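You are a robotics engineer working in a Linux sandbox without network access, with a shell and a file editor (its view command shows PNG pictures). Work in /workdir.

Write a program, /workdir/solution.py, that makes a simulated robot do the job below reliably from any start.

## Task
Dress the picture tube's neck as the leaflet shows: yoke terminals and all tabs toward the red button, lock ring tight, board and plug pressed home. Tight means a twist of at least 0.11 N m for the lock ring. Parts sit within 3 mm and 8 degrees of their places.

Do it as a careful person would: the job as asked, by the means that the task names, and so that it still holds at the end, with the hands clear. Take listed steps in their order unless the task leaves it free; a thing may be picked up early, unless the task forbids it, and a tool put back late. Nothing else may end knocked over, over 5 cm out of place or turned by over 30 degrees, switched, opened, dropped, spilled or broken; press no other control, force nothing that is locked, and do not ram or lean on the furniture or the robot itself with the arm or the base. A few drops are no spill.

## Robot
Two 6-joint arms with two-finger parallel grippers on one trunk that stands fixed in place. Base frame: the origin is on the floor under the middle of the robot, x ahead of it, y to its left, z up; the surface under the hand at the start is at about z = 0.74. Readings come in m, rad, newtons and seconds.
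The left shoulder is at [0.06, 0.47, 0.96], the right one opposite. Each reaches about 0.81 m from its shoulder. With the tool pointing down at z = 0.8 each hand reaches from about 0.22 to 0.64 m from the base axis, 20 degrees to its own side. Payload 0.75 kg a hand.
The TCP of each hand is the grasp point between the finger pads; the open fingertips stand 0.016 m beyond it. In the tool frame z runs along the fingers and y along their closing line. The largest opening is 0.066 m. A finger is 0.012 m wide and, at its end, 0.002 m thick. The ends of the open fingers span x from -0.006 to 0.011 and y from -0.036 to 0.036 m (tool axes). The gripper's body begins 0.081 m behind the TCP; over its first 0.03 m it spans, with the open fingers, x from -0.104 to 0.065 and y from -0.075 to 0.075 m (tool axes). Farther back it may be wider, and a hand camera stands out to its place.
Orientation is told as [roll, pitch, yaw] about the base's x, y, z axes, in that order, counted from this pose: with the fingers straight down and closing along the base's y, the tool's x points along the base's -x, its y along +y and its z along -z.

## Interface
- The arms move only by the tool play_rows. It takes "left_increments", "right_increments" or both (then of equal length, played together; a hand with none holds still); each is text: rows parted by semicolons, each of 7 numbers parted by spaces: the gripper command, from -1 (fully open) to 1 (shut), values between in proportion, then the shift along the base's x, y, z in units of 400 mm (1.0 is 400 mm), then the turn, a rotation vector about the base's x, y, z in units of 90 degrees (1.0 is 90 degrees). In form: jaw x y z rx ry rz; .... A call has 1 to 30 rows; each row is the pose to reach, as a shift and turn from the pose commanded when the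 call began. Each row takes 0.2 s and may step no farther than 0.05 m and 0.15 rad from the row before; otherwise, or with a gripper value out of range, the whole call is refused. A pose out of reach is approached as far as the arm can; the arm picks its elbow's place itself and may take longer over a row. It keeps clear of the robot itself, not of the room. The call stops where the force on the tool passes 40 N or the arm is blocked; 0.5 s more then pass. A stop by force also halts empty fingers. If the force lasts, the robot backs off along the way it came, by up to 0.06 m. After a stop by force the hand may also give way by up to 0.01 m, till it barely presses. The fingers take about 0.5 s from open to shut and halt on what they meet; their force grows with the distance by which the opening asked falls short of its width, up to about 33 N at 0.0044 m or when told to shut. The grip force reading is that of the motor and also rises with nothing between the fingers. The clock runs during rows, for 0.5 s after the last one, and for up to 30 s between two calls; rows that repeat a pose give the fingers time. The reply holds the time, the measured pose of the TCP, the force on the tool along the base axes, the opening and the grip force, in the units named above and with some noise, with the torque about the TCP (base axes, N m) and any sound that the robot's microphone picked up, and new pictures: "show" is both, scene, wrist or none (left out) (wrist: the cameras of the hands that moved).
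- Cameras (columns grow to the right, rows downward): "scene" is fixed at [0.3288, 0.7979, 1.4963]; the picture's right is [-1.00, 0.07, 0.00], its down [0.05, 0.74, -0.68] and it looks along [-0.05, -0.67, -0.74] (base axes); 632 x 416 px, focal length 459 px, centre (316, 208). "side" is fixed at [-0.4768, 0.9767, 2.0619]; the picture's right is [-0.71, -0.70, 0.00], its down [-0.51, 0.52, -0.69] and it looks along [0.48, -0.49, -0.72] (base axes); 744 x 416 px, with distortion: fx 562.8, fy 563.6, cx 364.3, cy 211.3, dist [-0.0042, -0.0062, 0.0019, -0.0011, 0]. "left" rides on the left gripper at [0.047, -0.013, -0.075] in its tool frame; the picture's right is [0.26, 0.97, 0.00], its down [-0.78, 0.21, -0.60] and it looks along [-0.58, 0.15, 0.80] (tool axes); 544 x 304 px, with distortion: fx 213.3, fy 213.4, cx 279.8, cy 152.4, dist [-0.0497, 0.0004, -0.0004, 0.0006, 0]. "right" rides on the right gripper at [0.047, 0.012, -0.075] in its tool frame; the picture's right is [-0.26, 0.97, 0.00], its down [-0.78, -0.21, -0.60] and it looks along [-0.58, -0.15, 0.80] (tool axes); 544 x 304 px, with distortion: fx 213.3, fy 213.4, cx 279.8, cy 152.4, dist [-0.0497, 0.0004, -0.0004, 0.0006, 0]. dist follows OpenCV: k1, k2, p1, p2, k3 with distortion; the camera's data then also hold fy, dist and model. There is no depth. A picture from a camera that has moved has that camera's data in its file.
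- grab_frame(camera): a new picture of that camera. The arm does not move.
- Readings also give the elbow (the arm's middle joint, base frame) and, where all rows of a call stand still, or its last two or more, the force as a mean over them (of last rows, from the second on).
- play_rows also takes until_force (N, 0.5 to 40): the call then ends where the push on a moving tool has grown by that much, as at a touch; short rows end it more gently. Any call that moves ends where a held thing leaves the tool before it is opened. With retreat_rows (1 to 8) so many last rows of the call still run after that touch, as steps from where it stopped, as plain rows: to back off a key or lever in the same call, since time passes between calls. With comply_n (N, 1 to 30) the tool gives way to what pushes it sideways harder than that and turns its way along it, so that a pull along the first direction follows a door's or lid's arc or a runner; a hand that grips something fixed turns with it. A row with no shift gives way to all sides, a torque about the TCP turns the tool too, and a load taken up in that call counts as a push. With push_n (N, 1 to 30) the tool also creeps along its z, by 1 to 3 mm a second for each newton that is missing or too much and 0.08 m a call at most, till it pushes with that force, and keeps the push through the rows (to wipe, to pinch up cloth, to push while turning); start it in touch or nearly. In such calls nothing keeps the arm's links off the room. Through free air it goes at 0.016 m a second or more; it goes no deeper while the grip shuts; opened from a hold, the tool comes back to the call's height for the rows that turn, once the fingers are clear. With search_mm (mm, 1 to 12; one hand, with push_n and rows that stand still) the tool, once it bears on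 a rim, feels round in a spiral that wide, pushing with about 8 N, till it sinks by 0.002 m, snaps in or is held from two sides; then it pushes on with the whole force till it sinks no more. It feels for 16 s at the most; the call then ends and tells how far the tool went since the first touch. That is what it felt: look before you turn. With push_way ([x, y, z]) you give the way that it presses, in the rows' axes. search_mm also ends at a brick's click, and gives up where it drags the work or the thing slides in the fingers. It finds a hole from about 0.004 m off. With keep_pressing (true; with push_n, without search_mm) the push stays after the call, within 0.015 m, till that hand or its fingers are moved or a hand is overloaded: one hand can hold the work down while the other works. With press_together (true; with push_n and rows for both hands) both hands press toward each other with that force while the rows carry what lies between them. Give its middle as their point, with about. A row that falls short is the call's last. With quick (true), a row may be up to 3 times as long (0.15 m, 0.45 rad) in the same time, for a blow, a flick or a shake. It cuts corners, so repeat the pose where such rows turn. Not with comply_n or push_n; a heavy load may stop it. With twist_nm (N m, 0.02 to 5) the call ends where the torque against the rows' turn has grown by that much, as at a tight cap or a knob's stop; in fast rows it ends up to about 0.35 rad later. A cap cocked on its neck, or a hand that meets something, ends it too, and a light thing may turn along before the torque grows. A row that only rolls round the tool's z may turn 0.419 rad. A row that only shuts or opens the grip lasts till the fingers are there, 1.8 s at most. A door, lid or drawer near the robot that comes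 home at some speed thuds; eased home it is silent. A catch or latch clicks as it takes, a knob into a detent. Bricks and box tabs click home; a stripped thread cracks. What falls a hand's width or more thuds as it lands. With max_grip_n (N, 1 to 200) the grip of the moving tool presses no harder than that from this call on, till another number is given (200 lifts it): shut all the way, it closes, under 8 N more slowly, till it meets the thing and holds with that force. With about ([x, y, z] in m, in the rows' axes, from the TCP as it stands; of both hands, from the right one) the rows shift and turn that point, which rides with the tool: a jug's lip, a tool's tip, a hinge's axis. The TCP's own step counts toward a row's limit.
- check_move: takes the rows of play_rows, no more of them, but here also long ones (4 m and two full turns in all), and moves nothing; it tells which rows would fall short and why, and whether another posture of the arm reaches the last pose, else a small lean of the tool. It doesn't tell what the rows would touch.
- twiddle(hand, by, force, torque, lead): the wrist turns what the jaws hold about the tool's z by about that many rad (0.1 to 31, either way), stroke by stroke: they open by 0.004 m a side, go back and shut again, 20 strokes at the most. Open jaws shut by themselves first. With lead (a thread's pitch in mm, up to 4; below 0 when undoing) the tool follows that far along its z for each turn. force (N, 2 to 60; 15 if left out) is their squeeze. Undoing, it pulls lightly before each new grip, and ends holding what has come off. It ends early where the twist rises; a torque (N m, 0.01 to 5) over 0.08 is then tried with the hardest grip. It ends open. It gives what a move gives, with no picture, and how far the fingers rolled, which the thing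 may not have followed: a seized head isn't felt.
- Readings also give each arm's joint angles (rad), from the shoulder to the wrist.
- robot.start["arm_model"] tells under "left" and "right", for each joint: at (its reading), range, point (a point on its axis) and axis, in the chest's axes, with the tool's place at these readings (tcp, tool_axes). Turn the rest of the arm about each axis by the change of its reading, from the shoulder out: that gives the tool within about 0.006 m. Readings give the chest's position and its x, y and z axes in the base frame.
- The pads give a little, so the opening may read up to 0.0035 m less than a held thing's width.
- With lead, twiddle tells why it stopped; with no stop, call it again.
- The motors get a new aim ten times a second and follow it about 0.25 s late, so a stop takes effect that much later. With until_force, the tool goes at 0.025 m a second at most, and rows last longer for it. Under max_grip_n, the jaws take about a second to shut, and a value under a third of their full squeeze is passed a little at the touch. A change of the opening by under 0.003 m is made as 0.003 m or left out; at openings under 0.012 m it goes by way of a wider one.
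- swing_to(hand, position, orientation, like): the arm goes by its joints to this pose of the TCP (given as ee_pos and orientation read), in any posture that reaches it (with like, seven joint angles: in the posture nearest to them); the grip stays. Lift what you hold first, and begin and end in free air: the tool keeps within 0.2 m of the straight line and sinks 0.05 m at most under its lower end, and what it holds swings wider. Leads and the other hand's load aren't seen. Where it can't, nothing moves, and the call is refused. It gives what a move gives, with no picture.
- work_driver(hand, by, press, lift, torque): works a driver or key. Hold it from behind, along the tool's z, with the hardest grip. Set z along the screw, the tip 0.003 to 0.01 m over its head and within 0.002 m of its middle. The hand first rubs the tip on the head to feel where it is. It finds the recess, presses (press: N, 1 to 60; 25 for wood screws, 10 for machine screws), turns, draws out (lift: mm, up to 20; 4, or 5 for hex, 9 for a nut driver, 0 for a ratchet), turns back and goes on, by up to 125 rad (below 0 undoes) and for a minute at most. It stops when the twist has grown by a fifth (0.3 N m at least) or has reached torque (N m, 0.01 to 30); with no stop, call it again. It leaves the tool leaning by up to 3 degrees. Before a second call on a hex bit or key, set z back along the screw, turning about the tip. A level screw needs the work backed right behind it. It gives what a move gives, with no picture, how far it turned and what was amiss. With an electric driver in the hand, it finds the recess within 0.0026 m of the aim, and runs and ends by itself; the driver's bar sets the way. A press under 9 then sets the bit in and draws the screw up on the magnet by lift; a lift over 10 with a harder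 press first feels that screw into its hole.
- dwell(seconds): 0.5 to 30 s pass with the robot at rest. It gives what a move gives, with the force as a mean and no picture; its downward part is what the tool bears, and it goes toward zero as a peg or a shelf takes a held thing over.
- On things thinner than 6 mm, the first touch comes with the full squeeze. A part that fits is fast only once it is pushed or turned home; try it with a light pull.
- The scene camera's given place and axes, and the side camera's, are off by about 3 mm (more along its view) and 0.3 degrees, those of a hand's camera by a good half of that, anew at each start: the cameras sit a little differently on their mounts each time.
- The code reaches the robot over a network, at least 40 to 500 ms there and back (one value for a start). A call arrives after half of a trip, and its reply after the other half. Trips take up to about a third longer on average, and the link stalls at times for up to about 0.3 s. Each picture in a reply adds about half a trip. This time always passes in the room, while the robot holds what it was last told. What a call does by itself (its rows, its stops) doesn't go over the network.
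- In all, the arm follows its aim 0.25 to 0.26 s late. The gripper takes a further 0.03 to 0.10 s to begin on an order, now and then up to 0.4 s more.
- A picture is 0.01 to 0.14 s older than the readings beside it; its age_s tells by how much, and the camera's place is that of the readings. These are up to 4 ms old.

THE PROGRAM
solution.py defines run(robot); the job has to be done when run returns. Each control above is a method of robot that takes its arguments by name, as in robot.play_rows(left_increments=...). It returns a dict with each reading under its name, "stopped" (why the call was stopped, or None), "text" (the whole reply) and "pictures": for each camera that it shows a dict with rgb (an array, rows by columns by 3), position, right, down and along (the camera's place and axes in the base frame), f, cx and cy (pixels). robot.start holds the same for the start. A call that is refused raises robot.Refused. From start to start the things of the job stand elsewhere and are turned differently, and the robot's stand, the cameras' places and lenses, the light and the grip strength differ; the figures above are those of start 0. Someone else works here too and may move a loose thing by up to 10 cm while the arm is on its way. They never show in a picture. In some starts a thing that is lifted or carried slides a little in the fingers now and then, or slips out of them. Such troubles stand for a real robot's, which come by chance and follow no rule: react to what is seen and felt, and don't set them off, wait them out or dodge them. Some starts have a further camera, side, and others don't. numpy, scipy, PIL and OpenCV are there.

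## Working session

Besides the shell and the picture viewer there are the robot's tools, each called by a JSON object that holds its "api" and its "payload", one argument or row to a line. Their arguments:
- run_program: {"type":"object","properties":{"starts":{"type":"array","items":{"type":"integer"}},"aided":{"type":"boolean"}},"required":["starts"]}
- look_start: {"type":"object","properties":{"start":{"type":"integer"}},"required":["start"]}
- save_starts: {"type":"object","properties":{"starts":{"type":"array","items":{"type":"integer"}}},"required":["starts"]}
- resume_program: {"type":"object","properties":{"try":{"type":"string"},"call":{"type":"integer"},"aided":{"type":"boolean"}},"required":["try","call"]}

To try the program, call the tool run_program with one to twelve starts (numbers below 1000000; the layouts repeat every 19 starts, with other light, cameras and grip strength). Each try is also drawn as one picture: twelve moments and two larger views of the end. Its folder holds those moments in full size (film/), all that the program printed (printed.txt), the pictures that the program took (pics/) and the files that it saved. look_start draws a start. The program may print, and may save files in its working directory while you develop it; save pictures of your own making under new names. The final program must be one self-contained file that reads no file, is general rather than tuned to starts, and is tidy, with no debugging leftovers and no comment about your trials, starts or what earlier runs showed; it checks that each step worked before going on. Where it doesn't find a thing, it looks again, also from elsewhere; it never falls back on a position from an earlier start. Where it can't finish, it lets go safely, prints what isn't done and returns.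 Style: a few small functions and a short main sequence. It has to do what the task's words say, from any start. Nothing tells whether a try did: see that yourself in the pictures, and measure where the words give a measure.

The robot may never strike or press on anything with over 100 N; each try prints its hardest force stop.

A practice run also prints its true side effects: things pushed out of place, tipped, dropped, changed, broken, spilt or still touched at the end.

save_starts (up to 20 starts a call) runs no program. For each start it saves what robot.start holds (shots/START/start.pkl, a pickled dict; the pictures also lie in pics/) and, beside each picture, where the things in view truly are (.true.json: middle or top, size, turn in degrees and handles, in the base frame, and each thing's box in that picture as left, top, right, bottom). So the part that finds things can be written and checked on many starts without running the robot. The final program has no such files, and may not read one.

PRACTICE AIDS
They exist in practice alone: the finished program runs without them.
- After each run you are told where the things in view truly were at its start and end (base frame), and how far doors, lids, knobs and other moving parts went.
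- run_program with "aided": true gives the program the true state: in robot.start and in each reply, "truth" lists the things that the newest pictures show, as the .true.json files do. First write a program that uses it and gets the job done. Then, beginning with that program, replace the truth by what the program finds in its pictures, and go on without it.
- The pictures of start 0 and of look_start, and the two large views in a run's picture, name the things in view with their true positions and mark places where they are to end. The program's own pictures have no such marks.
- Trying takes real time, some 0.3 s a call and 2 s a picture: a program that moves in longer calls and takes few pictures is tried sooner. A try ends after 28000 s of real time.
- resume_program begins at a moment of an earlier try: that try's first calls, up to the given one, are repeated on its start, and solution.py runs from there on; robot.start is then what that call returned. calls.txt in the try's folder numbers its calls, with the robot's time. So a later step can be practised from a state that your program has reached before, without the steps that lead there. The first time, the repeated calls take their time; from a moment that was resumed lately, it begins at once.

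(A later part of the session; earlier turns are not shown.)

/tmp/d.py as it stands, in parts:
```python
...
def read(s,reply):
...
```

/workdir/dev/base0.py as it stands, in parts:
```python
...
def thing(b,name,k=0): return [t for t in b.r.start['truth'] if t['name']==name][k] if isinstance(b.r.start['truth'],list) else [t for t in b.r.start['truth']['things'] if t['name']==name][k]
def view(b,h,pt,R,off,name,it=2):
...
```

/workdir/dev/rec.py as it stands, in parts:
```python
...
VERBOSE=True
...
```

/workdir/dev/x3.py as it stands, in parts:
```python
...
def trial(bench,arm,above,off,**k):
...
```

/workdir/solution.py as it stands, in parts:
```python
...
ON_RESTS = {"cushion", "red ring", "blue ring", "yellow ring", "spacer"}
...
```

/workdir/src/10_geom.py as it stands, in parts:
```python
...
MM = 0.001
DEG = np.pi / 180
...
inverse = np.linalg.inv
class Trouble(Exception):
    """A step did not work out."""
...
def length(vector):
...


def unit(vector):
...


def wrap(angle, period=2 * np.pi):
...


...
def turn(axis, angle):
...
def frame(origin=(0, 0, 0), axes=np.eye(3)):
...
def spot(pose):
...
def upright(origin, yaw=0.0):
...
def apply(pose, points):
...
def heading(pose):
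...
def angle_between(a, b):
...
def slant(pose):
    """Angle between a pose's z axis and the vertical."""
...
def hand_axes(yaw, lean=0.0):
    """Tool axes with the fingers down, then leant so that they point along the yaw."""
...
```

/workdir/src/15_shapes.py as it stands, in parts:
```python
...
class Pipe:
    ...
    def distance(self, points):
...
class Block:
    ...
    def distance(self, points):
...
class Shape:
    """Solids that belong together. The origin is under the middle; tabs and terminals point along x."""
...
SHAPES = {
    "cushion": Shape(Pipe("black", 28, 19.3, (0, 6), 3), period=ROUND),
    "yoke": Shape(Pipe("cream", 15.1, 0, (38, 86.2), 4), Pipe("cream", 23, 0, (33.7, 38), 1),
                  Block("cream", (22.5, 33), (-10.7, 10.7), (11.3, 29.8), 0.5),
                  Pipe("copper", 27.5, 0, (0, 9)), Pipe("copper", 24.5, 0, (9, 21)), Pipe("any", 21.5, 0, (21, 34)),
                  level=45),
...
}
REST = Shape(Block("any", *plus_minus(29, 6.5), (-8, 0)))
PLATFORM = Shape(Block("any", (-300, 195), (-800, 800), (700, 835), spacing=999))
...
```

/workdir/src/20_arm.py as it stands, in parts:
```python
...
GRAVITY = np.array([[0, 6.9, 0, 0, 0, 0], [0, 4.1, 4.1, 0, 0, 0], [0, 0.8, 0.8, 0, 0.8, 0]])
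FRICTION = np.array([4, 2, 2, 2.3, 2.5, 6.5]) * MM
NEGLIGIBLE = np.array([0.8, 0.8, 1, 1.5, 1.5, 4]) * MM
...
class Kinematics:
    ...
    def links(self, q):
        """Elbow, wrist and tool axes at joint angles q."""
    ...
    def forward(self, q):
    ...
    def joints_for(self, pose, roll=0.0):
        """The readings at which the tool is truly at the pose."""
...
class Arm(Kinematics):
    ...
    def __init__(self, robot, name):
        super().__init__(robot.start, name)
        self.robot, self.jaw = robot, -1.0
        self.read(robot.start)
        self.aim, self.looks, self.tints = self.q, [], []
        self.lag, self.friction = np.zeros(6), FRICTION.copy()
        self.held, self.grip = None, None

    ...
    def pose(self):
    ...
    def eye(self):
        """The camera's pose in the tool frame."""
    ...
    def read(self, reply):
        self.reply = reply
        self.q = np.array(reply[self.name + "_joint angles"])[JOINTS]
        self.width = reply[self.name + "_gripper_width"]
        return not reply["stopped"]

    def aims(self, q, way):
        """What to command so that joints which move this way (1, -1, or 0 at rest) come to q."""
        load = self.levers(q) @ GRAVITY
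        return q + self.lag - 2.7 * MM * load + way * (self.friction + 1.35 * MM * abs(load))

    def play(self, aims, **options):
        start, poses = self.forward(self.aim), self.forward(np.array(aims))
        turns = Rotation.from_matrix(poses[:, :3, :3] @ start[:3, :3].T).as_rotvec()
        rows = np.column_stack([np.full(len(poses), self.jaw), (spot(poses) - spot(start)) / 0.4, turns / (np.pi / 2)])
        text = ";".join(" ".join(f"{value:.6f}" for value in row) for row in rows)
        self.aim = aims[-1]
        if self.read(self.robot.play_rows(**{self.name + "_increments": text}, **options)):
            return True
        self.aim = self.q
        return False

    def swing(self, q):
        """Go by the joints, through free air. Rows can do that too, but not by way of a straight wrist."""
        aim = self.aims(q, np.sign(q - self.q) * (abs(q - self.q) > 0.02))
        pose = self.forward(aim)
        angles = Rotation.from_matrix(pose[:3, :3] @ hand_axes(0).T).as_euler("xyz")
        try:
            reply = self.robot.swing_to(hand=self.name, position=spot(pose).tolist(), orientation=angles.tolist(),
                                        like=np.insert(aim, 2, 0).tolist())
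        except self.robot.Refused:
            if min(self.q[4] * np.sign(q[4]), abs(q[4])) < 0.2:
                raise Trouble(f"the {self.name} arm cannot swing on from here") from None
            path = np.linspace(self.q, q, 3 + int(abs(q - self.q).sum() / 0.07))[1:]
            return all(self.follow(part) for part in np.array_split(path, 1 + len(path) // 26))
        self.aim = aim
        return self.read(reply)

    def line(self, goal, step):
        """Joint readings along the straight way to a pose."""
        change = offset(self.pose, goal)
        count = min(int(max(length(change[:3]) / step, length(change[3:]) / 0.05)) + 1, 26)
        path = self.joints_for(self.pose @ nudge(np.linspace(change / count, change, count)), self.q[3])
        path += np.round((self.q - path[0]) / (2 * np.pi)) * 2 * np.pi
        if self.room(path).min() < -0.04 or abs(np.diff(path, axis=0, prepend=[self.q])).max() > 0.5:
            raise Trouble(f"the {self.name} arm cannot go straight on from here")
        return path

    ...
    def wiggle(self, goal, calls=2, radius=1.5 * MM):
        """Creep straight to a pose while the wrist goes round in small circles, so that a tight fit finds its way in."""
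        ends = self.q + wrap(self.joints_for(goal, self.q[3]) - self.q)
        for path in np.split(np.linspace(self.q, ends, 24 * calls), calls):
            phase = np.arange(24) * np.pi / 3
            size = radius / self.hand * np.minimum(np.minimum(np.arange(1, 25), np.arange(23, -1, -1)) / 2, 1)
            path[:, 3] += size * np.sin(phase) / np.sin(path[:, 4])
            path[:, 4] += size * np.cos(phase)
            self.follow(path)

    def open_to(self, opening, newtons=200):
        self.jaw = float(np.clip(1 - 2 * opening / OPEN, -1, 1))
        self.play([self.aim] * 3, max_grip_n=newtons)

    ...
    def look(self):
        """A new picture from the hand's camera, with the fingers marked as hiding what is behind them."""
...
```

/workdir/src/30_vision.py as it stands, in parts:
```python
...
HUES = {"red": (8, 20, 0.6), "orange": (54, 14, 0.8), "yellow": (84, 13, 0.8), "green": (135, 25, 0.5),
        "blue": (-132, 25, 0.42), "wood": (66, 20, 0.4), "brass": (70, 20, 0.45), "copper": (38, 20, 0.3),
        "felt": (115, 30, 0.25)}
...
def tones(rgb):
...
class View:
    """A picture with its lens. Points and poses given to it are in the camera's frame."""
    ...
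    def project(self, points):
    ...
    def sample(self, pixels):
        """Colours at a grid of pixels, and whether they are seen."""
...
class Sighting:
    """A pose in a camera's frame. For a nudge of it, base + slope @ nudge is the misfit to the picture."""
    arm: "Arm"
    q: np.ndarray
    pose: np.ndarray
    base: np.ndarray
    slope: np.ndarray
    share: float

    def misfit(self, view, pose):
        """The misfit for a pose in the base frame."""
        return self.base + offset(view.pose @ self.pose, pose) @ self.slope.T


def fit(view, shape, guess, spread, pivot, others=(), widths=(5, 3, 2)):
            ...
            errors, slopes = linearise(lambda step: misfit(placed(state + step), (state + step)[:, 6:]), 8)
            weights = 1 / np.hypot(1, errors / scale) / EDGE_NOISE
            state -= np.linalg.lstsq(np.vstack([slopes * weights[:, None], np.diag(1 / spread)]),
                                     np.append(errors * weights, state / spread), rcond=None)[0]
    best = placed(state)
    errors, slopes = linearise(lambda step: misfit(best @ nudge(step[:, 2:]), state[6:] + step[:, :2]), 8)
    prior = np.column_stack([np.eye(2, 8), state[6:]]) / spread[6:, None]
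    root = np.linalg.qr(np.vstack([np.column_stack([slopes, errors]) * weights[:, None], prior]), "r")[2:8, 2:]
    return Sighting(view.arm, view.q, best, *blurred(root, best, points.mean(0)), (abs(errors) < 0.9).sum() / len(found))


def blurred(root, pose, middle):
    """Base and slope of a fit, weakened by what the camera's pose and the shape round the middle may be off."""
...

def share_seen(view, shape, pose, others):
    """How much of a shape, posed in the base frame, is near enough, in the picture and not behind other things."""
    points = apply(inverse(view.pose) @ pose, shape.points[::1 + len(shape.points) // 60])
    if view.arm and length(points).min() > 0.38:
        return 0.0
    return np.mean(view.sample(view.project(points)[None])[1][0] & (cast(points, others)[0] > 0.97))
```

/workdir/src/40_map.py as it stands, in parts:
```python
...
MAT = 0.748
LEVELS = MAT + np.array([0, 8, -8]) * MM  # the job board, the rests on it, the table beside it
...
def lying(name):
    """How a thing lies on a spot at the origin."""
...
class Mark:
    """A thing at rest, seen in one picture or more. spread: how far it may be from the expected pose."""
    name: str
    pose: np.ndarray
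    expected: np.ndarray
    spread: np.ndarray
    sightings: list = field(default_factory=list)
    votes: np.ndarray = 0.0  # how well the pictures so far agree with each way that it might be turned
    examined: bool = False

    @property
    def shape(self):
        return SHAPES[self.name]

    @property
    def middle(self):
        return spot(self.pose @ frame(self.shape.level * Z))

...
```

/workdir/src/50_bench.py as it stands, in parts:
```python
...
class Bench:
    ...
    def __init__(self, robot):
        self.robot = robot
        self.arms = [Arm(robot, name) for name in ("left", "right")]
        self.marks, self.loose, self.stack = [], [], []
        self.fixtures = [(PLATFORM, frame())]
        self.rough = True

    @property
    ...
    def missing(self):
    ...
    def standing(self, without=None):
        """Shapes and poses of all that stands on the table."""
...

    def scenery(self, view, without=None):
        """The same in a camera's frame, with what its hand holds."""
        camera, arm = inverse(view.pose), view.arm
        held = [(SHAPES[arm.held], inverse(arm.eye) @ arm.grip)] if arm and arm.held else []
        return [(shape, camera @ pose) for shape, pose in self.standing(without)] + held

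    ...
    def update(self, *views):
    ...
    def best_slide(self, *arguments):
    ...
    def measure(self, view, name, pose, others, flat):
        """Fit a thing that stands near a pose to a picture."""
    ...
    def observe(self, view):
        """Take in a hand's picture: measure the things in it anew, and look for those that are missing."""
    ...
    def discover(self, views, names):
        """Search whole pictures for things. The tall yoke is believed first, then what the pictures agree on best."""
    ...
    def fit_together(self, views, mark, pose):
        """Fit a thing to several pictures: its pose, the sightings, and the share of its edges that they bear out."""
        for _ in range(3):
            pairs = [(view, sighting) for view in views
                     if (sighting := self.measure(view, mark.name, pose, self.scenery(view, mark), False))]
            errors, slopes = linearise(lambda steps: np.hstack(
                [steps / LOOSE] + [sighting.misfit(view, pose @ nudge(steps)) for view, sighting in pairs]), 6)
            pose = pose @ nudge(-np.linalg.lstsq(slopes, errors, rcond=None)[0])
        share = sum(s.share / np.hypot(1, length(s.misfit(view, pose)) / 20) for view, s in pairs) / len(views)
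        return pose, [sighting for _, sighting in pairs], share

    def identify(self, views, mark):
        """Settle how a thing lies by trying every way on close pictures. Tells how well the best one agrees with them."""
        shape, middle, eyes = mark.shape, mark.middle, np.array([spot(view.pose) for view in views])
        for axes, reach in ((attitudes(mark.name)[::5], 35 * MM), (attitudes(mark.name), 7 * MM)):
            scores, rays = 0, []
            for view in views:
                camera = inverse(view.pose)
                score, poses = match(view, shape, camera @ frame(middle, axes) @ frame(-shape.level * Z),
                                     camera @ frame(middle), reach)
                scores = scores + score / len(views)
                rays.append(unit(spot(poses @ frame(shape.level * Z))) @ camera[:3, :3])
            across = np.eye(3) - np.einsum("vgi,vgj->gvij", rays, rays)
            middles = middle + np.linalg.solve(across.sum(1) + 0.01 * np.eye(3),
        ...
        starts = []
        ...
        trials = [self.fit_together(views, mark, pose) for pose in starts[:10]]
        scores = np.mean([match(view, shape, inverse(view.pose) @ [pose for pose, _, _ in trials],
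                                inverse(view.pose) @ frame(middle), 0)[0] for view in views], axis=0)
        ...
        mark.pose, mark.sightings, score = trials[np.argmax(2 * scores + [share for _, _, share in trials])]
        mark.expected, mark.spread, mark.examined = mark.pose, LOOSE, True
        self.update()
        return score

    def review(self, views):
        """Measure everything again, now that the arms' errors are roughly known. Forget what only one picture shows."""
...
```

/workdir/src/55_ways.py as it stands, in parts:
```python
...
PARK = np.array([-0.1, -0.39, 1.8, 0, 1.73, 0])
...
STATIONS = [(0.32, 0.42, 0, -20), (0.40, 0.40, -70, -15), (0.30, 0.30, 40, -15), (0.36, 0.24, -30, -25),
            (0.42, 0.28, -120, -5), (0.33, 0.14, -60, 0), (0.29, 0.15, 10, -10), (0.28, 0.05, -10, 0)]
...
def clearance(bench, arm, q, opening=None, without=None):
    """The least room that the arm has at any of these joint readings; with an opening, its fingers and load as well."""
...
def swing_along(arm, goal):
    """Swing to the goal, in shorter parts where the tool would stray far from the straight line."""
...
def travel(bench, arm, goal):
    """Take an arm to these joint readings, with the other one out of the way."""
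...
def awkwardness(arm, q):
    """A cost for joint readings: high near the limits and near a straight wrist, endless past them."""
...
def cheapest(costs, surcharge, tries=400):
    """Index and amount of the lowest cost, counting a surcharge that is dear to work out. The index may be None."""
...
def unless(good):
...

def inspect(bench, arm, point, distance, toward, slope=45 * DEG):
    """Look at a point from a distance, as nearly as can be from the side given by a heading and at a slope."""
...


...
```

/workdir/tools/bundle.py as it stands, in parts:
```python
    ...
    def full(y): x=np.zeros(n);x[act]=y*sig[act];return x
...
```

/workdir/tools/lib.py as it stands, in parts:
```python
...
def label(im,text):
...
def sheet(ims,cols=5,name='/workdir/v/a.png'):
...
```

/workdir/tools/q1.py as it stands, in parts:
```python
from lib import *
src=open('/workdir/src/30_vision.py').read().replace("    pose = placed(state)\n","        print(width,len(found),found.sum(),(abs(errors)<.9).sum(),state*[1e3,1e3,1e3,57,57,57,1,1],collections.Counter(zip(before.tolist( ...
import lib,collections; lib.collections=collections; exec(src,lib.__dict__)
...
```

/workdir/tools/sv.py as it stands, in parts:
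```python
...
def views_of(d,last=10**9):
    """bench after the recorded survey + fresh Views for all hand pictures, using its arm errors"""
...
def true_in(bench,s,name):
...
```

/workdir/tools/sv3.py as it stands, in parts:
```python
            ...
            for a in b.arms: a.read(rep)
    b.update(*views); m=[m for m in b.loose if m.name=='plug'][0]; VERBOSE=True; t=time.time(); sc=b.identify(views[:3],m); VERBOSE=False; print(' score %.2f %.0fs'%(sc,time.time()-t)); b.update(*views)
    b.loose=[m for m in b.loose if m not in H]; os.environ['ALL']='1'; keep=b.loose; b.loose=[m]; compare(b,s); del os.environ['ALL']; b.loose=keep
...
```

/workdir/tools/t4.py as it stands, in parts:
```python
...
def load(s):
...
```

View /workdir/v/a.png

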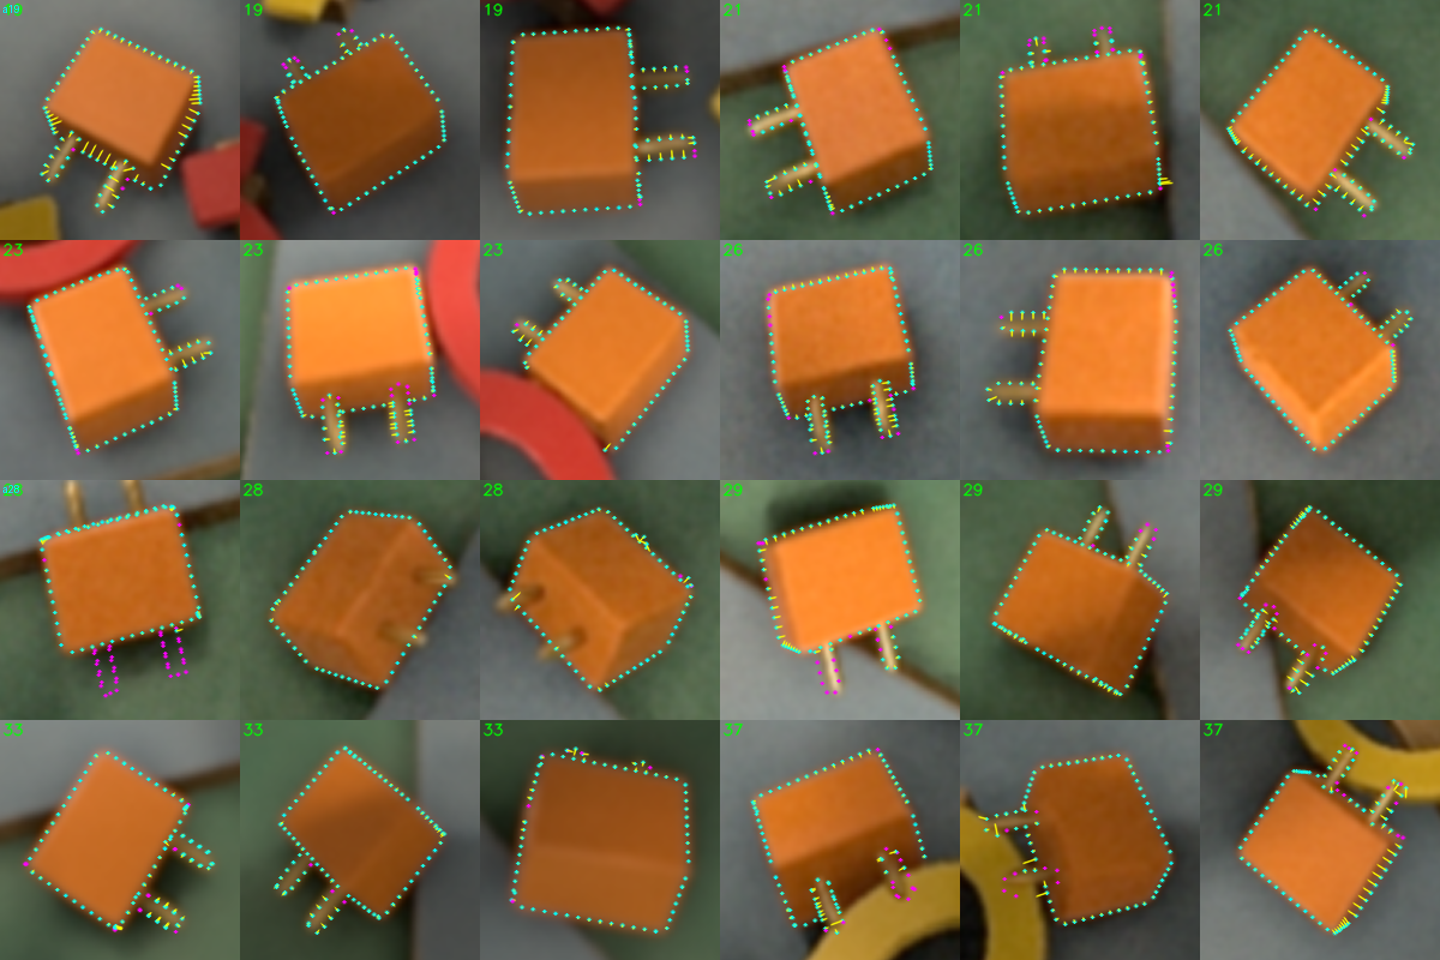

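```bash
cd /workdir && python3 - <<'E'
p='/workdir/src/30_vision.py'; s=open(p).read()
s=s.replace('''    share: float

    def misfit''','''    count: int  # edge points that the picture bears out
    share: float  # the same as a share of those that should show

    def misfit''')
s=s.replace('''    return Sighting(view.arm, view.q, best, *blurred(root, best, points.mean(0)), (abs(errors) < 0.9).sum() / len(found))''','''    count = (abs(errors) < 0.9).sum()
    return Sighting(view.arm, view.q, best, *blurred(root, best, points.mean(0)), count, count / len(found))''')
s=s.replace('"brass": (70, 20, 0.45)','"brass": (70, 20, 0.33)')
open(p,'w').write(s)
p='/workdir/src/50_bench.py'; s=open(p).read()
s=s.replace('''        share = sum(s.share / np.hypot(1, length(s.misfit(view, pose)) / 20) for view, s in pairs) / len(views)
        return pose, [sighting for _, sighting in pairs], share
''','''        support = sum(s.count * s.share ** 0.5 / np.hypot(1, length(s.misfit(view, pose)) / 20) for view, s in pairs)
        return support, pose, [sighting for _, sighting in pairs]
''').replace('''its pose, the sightings, and the share of its edges that they bear out."""''','''how much they bear it out, its pose, and the sightings."""''')
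a=s.index('        scores = np.mean([match'); b=s.index('        mark.expected, mark.spread, mark.examined')
s=s[:a]+'''        VERBOSE and print("   identify", [(round(t[0]), round(t[1][2, 2], 1)) for t in trials])  # dev
        _, mark.pose, mark.sightings = max(trials, key=lambda trial: trial[0])
'''+s[b:]
s=s.replace('''        self.update()
        return score
''','''        self.update()
''').replace(''' Tells how well the best one agrees with them.''','')
open(p,'w').write(s)
E
sed -i "s/print(' score %.2f %.0fs'%(sc,time.time()-t)); //" tools/sv3.py
(python3 tools/sv3.py 19 21 23 26 > v/o1.txt 2>&1 & python3 tools/sv3.py 28 29 33 37 > v/o2.txt 2>&1; wait); cat v/o1.txt v/o2.txt | sed 's/np.float64//g' | grep -E "start|plug  .*n=3|identify|score|Error|line"
```

```text
start 19 24s
   identify [(203, (0.0)), (200, (0.0)), (214, (0.0)), (131, (0.8)), (203, (0.0)), (144, (-0.0)), (151, (-0.0)), (203, (0.0)), (183, (0.0)), (116, (0.6))]
   plug         n=3 [-0.8 -0.5  0.6 -0.   0.1 -0.8] flat
start 21 29s
   identify [(217, (0.0)), (229, (0.1)), (216, (0.1)), (151, (-0.1)), (147, (0.4)), (160, (0.9)), (213, (0.1)), (96, (-0.8)), (218, (0.0)), (169, (-0.0))]
   plug         n=3 [ 0.6 -0.5 -1.  -3.7  3.  -0.4] loose
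start 23 28s
   identify [(202, (-0.0)), (203, (-0.0)), (202, (-0.0)), (189, (0.0)), (196, (-0.0)), (155, (0.1)), (198, (-0.0)), (205, (-0.0)), (125, (1.0)), (141, (-0.0))]
   plug         n=3 [-0.   0.3 -1.   0.3 -0.3  0.2] loose
start 26 37s
   identify [(223, (0.0)), (222, (0.0)), (142, (0.7)), (220, (0.0)), (147, (-0.0)), (222, (0.0)), (201, (0.0)), (222, (0.0)), (138, (-0.0)), (137, (0.3))]
   plug         n=3 [-0.3 -0.5  0.9 -0.  -0.1  0.4] flat
start 28 30s
   identify [(204, (-0.5)), (207, (-0.5)), (165, (0.5)), (200, (-0.5)), (177, (0.5)), (110, (0.9)), (156, (0.5)), (112, (0.9)), (157, (0.6)), (90, (0.6))]
   plug         n=3 [ 0.3  0.1  0.2 -0.5  0.1  0. ] loose
start 29 34s
   identify [(213, (-0.3)), (219, (-0.3)), (207, (-0.3)), (152, (0.8)), (141, (0.5)), (147, (-0.3)), (212, (-0.3)), (183, (0.3)), (176, (0.3)), (170, (0.8))]
   plug         n=3 [ 0.9 -0.2 -1.4  0.1 16.9 -0.7] loose
start 33 25s
   identify [(233, (0.3)), (228, (0.3)), (230, (0.3)), (156, (-0.2)), (237, (0.3)), (226, (0.3)), (137, (0.7)), (144, (1.0)), (182, (-0.3)), (237, (0.4))]
   plug         n=3 [-0.6 -1.8 -1.4 -4.6 15.5 -1.3] loose
start 37 48s
   identify [(196, (-0.4)), (130, (0.7)), (130, (0.8)), (168, (-0.2)), (161, (0.4)), (115, (-0.0)), (197, (-0.4)), (128, (0.1)), (159, (0.4)), (156, (0.4))]
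   plug         n=3 [ 0.3 -0.5 -1.1 -1.4 -1.5 -0.2] loose
```

```bash
cd /workdir && cat > tools/bp.py <<'E'
exec(open('/workdir/tools/sv.py').read().split("if __name__")[0])
ims=[]; tex=[]
for s in (21,23,26,28,29,33,37):
    bench,views=views_of(f'041_start{s}'); P=true_in(bench,s,'board')[0]; v=views[-1]
    P=bench.best_slide(v,'board',P,10*MM,4)[1]
    for _ in range(2): P=v.pose@bench.measure(v,'board',P,[],True).pose
    t=np.linspace(-25,25,300)*MM; g=np.stack([*np.meshgrid(t,t,indexing='ij'),np.full((300,300),14.8*MM)],-1)
    rgb,seen=v.sample(v.project(apply(inverse(v.pose)@P,g))); tex.append(rgb)
    ims.append(label((255*np.clip(rgb/170,0,1)**.8).astype(np.uint8),str(s)))
pickle.dump(tex,open('v/tex.pkl','wb'))
ims.append((255*np.clip(np.median(tex,0)/170,0,1)**.8).astype(np.uint8))
sheet(ims,4)
E
python3 tools/bp.py
```

```text
(no output)
```

View /workdir/v/a.png

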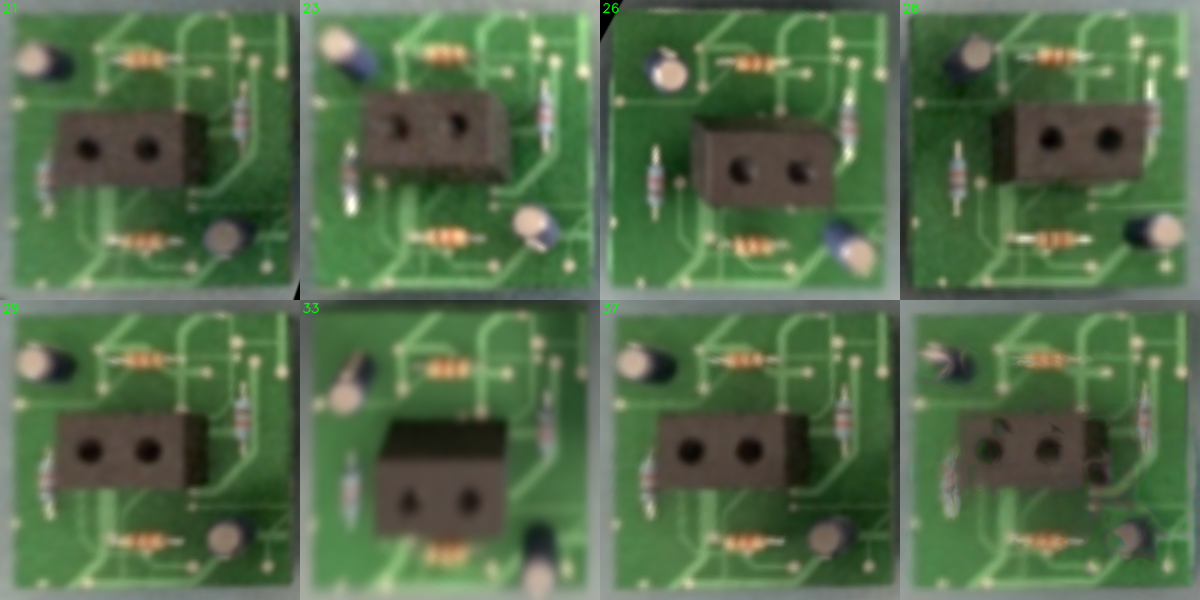

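```bash
cd /workdir && python3 - <<'E'
exec(open('/workdir/tools/lib.py').read())
tex=pickle.load(open('v/tex.pkl','rb'))
def g(T,p): return np.log(ndimage.map_coordinates(T.sum(2),((p+25)*299/50).T,order=1)).mean()
for T in tex:
    out=[]
    for sg in (1,-1):
        a=np.linspace((21.2,-9),(21.2,4),8); b=np.linspace((6.5,11.5),(2.5,16),5)
        out.append([g(T,sg*a)-g(T,sg*(a-[2.5,0])), g(T,sg*b)-g(T,sg*(b+[1.8,1.8])), min(g(T,sg*(a+[d,0]))-g(T,sg*(a+[d-2.5,0])) for d in (-.7,.7)), max(g(T,sg*(a+[d,0]))-g(T,sg*(a+[d-2.5,0])) for d in (-.7,.7))])
    print(np.array(out).ravel())
E
```

```text
[ 0.07  0.66 -0.06  0.29  0.15 -0.21  0.03  0.19]
[ 0.14  0.58 -0.04  0.39  0.13 -0.04 -0.01  0.18]
[ 0.05  0.22 -0.12  0.29  0.18 -0.14  0.07  0.19]
[ 0.12  0.1  -0.07  0.34  0.14  0.05  0.03  0.16]
[ 0.07  0.69 -0.06  0.3   0.14 -0.17  0.05  0.13]
[-0.1   0.41 -0.19  0.1   0.11 -0.25  0.04  0.09]
[ 0.01  0.71 -0.09  0.29  0.11 -0.19  0.04  0.11]
```

```bash
cd /workdir && python3 - <<'E'
exec(open('/workdir/tools/lib.py').read())
tex=np.log(np.array(pickle.load(open('v/tex.pkl','rb'))).sum(3))
H=np.array([T-sum(np.roll(T,d,a) for d in(-18,18) for a in(0,1))/4 for T in tex]); D=H-H[:,::-1,::-1]
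M=ndimage.minimum_filter(np.sort(D,0)[1],7); t=np.linspace(-25,25,300); x,y=np.meshgrid(t,t,indexing='ij')
M[(abs(x)<12)&(abs(y)<16)]=-1; M[np.maximum(abs(x),abs(y))>21]=-1
P=[]
for _ in range(12):
    i=np.unravel_index(M.argmax(),M.shape); P.append((round(x[i]*2)/2,round(y[i]*2)/2)); print(P[-1],M[i].round(2),D[:,i[0],i[1]]); M[np.hypot(x-x[i],y-y[i])<3]=-1
P=np.array(P[:8]); print(P.tolist())
for sh in ((0,0),(1,0),(-1,0),(0,1),(0,-1)):
    print(sh,np.array([ndimage.map_coordinates(h,((P+sh+25)*299/50).T,order=1).mean()-ndimage.map_coordinates(h,((-P+sh+25)*299/50).T,order=1).mean() for h in H]))
E
```

```text
(-18.0, 14.5) 0.6 [0.76 0.67 0.85 0.71 0.83 0.76 0.81]
(20.0, 8.0) 0.57 [0.87 0.89 0.86 1.06 0.84 0.51 0.93]
(-13.0, 9.5) 0.56 [0.9  0.95 0.94 0.86 0.93 0.81 0.99]
(-17.0, -8.5) 0.54 [0.73 0.74 0.99 0.69 0.96 0.73 0.85]
(-14.5, 17.5) 0.49 [0.76 0.76 0.8  0.64 0.76 0.67 0.76]
(-19.0, 5.5) 0.4 [0.56 0.71 0.62 0.43 0.7  0.63 0.7 ]
(17.5, -8.5) 0.38 [0.44 0.5  0.51 0.48 0.48 0.49 0.47]
(21.0, -10.5) 0.32 [0.64 0.78 0.49 1.05 0.72 0.3  0.76]
(-13.0, 3.5) 0.29 [0.5  0.06 0.92 0.43 0.62 0.47 0.77]
(19.5, 19.5) 0.27 [1.3  0.66 0.26 0.71 1.35 0.42 1.37]
(17.5, -17.5) 0.23 [0.37 0.32 0.42 0.29 0.41 0.37 0.38]
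(-8.0, -21.0) 0.22 [0.47 0.51 0.73 0.88 0.62 0.42 0.5 ]
[[-18.0, 14.5], [20.0, 8.0], [-13.0, 9.5], [-17.0, -8.5], [-14.5, 17.5], [-19.0, 5.5], [17.5, -8.5], [21.0, -10.5]]
(0, 0) [0.7  0.75 0.76 0.74 0.77 0.61 0.77]
(1, 0) [0.5  0.56 0.64 0.51 0.6  0.56 0.64]
(-1, 0) [0.48 0.51 0.35 0.49 0.51 0.33 0.45]
(0, 1) [0.36 0.43 0.3  0.35 0.42 0.34 0.47]
(0, -1) [0.53 0.5  0.53 0.56 0.51 0.41 0.43]<stdin>:2: RuntimeWarning: divide by zero encountered in log
<stdin>:3: RuntimeWarning: invalid value encountered in subtract
```

```bash
cd /workdir && python3 - <<'E'
def edit(name,*pairs):
    p=f'/workdir/src/{name}.py'; s=open(p).read()
    for a,b in pairs:
        if isinstance(a,tuple):
            i=s.index(a[0]); j=s.index(a[1],i) if a[1] else len(s); s=s[:i]+b+s[j:]
        else:
            assert a in s,a; s=s.replace(a,b)
    open(p,'w').write(s)
open('/workdir/tools/ed.py','w').write('''def edit(name,*pairs):
    p=f'/workdir/src/{name}.py'; s=open(p).read()
    for a,b in pairs:
        if isinstance(a,tuple):
            i=s.index(a[0]); j=s.index(a[1],i) if a[1] else len(s); s=s[:i]+b+s[j:]
        else:
            assert a in s,a; s=s.replace(a,b)
    open(p,'w').write(s)
''')
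edit('20_arm',
("self.robot, self.jaw = robot, -1.0\n","self.robot, self.jaw, self.sounds = robot, -1.0, \"\"\n"),
('''        return not reply["stopped"]
''','''        self.sounds += reply.get("heard") or ""
        return not reply["stopped"]
'''),
('''    def play(self, aims''','''    def pressing(self, q, newtons):
        """What to command so that the fingers, pointing straight down at q, press on what is under them."""
        levers = length((spot(self.forward(q)) - [self.shoulder, self.links(q)[0]])[:, :2]) @ np.eye(6)[1:3]
        return self.aims(q, np.sign(levers)) + COMPLIANCE * newtons * levers

    def play(self, aims'''),
("q + self.lag - 2.7 * MM * load + way * (self.friction + 1.35 * MM * abs(load))","q + self.lag - COMPLIANCE * load + way * (self.friction + COMPLIANCE / 2 * abs(load))"),
("FRICTION = np.array","COMPLIANCE = 0.0027  # rad for each N m\nFRICTION = np.array"),
(('''        self.aim = aims[-1]
''','''    def swing('''),'''        try:
            done = self.read(self.robot.play_rows(**{self.name + "_increments": text}, **options))
        except self.robot.Refused as refusal:
            raise Trouble(f"a move of the {self.name} arm was refused: {refusal}") from None
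        self.aim = aims[-1] if done else self.q
        return done

'''),
('''    def line(self, goal, step):''','''    def near(self, goal):
        """The joint readings for a pose close by."""
        return self.q + wrap(self.joints_for(goal, self.q[3]) - self.q)

    def line(self, goal, step):'''),
('''        ends = self.q + wrap(self.joints_for(goal, self.q[3]) - self.q)
        for path in np.split(np.linspace(self.q, ends, 24 * calls), calls):''','''        for path in np.split(np.linspace(self.q, self.near(goal), 24 * calls), calls):'''),
('''    def open_to(''','''    def rolled(self, angle, step):
        """Joint readings on the way to this angle of the last joint."""
        return np.linspace(self.q, np.append(self.q[:5], angle), 2 + int(abs(angle - self.q[5]) / step))[1:]

    def open_to('''),
)
edit('40_map',
("    examined: bool = False\n","    examined: bool = False  # whether close pictures have settled how it lies\n"))
edit('50_bench',
("        self.rough = True\n","        self.rough, self.setbacks = True, 0\n"),
('''        _, mark.pose, mark.sightings = max(trials, key=lambda trial: trial[0])
''','''        _, mark.pose, mark.sightings = max(trials, key=lambda trial: trial[0])
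        if mark.name == "board":
            flips = mark.pose @ upright(0 * Z, np.array([0, np.pi]))
            pose = max(flips, key=lambda pose: sum(pads_seen(view, pose) for view in views))
            print("   pads", [round(sum(pads_seen(view, pose) for view in views), 2) for pose in flips])  # dev
            _, mark.pose, mark.sightings = self.fit_together(views, mark, pose)
'''))
edit('30_vision',
('''def share_seen(''','''def pads_seen(view, pose):
    """How much lighter than its surroundings the board is where its solder pads would be. They tell its ends apart."""
    points = SOLDER_PADS[:, None] + 3 * MM * np.array([0 * X, X, Y, -X, -Y])
    rgb, seen = view.sample(view.project(apply(inverse(view.pose) @ pose, points)))
    return np.mean(tones(rgb)[2] @ [1, -0.25, -0.25, -0.25, -0.25] * seen.all(1))


def share_seen('''))
edit('15_shapes',
("REST = Shape(","SOLDER_PADS = np.array([(x, y, 14.8) for x, y in\n                        ((-18, 14.5), (20, 8), (-13, 9.5), (-17, -8.5), (-14.5, 17.5), (21, -10.5))]) * MM\nREST = Shape("))
edit('55_ways',
(("def inspect(",None),'''def inspect(bench, point, distance, toward, slope, arms=None):
    """Look at a point from a distance, as nearly as can be from the side given by a heading and at a slope."""
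    arms = arms or bench.arms
    yaws, leans = np.meshgrid(np.arange(0, 360, 15) * DEG, np.arange(-36, 50, 12) * DEG)
    sight, axes = unit(np.array([-0.27, 0, 1])), hand_axes(yaws, leans)
    q = np.array([arm.joints_for(frame(point - axes @ (spot(arm.eye) + distance * sight), axes)) for arm in arms])
    wanted = -turn(Z, toward) @ turn(Y, np.pi / 2 - slope) @ Z
    costs = 3 * angle_between(axes @ sight, wanted) ** 2 + [
        awkwardness(arm, its) + 0.5 * (abs(arm.q - PARK).max() < 0.1) for arm, its in zip(arms, q)]
    best, _ = cheapest(costs, lambda i: unless(clearance(bench, arms[i[0]], q[i], arms[i[0]].width) > 20 * MM))
    if best is None:
        return None
    travel(bench, arms[best[0]], q[best])
    return glance(bench, arms[best[0]])


# ---------------------------------------------------------------- looking for things

def glance(bench, arm):
    return bench.observe(arm.look())


def examine(bench, mark):
    """Look at a loose thing closely from three sides and settle how it lies. It is struck off if it is not there."""
    first = np.pi / 2 * np.sign(mark.middle[1])
    views = [inspect(bench, mark.middle, 0.11 + 0.7 * mark.shape.size, first + side, 60 * DEG) for side in (0, 2.1, -2.1)]
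    views = [view for view in views if view]
    if mark in bench.loose and views:
        bench.update(*views)
        bench.identify(views, mark)
        if len(mark.sightings) < len(views) / 2:
            bench.loose.remove(mark)
        print("   examined", mark.name, spot(mark.pose) * 1e3, "slant %.0f" % (slant(mark.pose) / DEG), [round(s.share, 2) for s in mark.sightings])  # dev


def search(bench, name, around):
    """Look over the table bit by bit, outward from a point, till no thing of this kind is missing."""
    tube = spot(bench.tube.pose)
    grid = [tube + (x, y, 0) for x in np.arange(-0.2, 0.21, 0.05) for y in np.arange(-0.45, 0.46, 0.05)]
    grid = [place for place in grid if bench.room_at(place) > -20 * MM]
    for side in (0, np.pi):
        places = sorted(grid, key=lambda place: length(place - around))
        while places and name in bench.missing():
            place = places.pop(0)
            if view := inspect(bench, place, 0.24, np.arctan2(*(place - tube)[1::-1]) + side, 70 * DEG):
                places = [place for place in places if length(place - spot(view.pose)) > 0.31 or
                          share_seen(view, SHAPES[name], frame(place) @ lying(name), bench.scenery(view)) < 0.9]


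def scan(bench, arm):
    """Pictures of an arm's half of the table from a safe height."""
    views = []
    for x, y, yaw, lean in STATIONS:
        swing_along(arm, arm.joints_for(frame((x, -arm.side * y, 0.99), hand_axes(-arm.side * yaw * DEG, lean * DEG))))
        views.append(glance(bench, arm))
    swing_along(arm, PARK)
    return views


def survey(bench):
    """Map the table, and learn the arms' reading errors on the way."""
    for arm in bench.arms:
        travel(bench, arm, PARK)
    bench.discover([View(bench.robot.grab_frame(camera="scene")["pictures"]["scene"])], ["tube"])
    views = [view for arm in bench.arms for view in scan(bench, arm)]
    bench.review(views)
    bench.discover(views, bench.missing() + ["holder"])
    bench.review(views)
    if not bench.tube:
        raise Trouble("the picture tube is not to be seen")
    bench.stack.append(bench.loose.pop(bench.loose.index(bench.tube)))
    for arm, (side, slope) in itertools.product(bench.arms, ((0.2, 30), (1.2, 55), (2, 35))):
        inspect(bench, spot(bench.tube.pose) + 0.13 * Z, 0.2, np.pi + arm.side * side, slope * DEG, [arm])
    for name in bench.missing():
        search(bench, name, spot(bench.tube.pose) + 0.2 * X)
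    for mark in [mark for mark in bench.loose if mark.name == "plug"]:
        examine(bench, mark)
    for mark in list(bench.loose):
        if mark.name in ON_RESTS and mark.pose[2, 3] > MAT + 4 * MM:
            bench.fixtures.append((REST, upright([*mark.pose[:2, 3], LEVELS[1]], heading(bench.tube.pose))))
        elif mark.name == "holder":
            bench.fixtures.append((mark.shape, upright([*mark.pose[:2, 3], MAT], heading(mark.pose))))
            bench.loose.remove(mark)
'''))
edit('50_bench',
('''    def scenery(''','''    def room_at(self, place, without=None):
        """How far a place on the table is from the nearest thing."""
        return min(shape.distance(pose, place[None] + 5 * MM * Z)[0] for shape, pose in self.standing(without))

    def scenery('''))
E
grep -n "PLATFORM =" src/15_shapes.py
```

```text
165:PLATFORM = Shape(Block("any", (-300, 195), (-800, 800), (700, 835), spacing=999))
```

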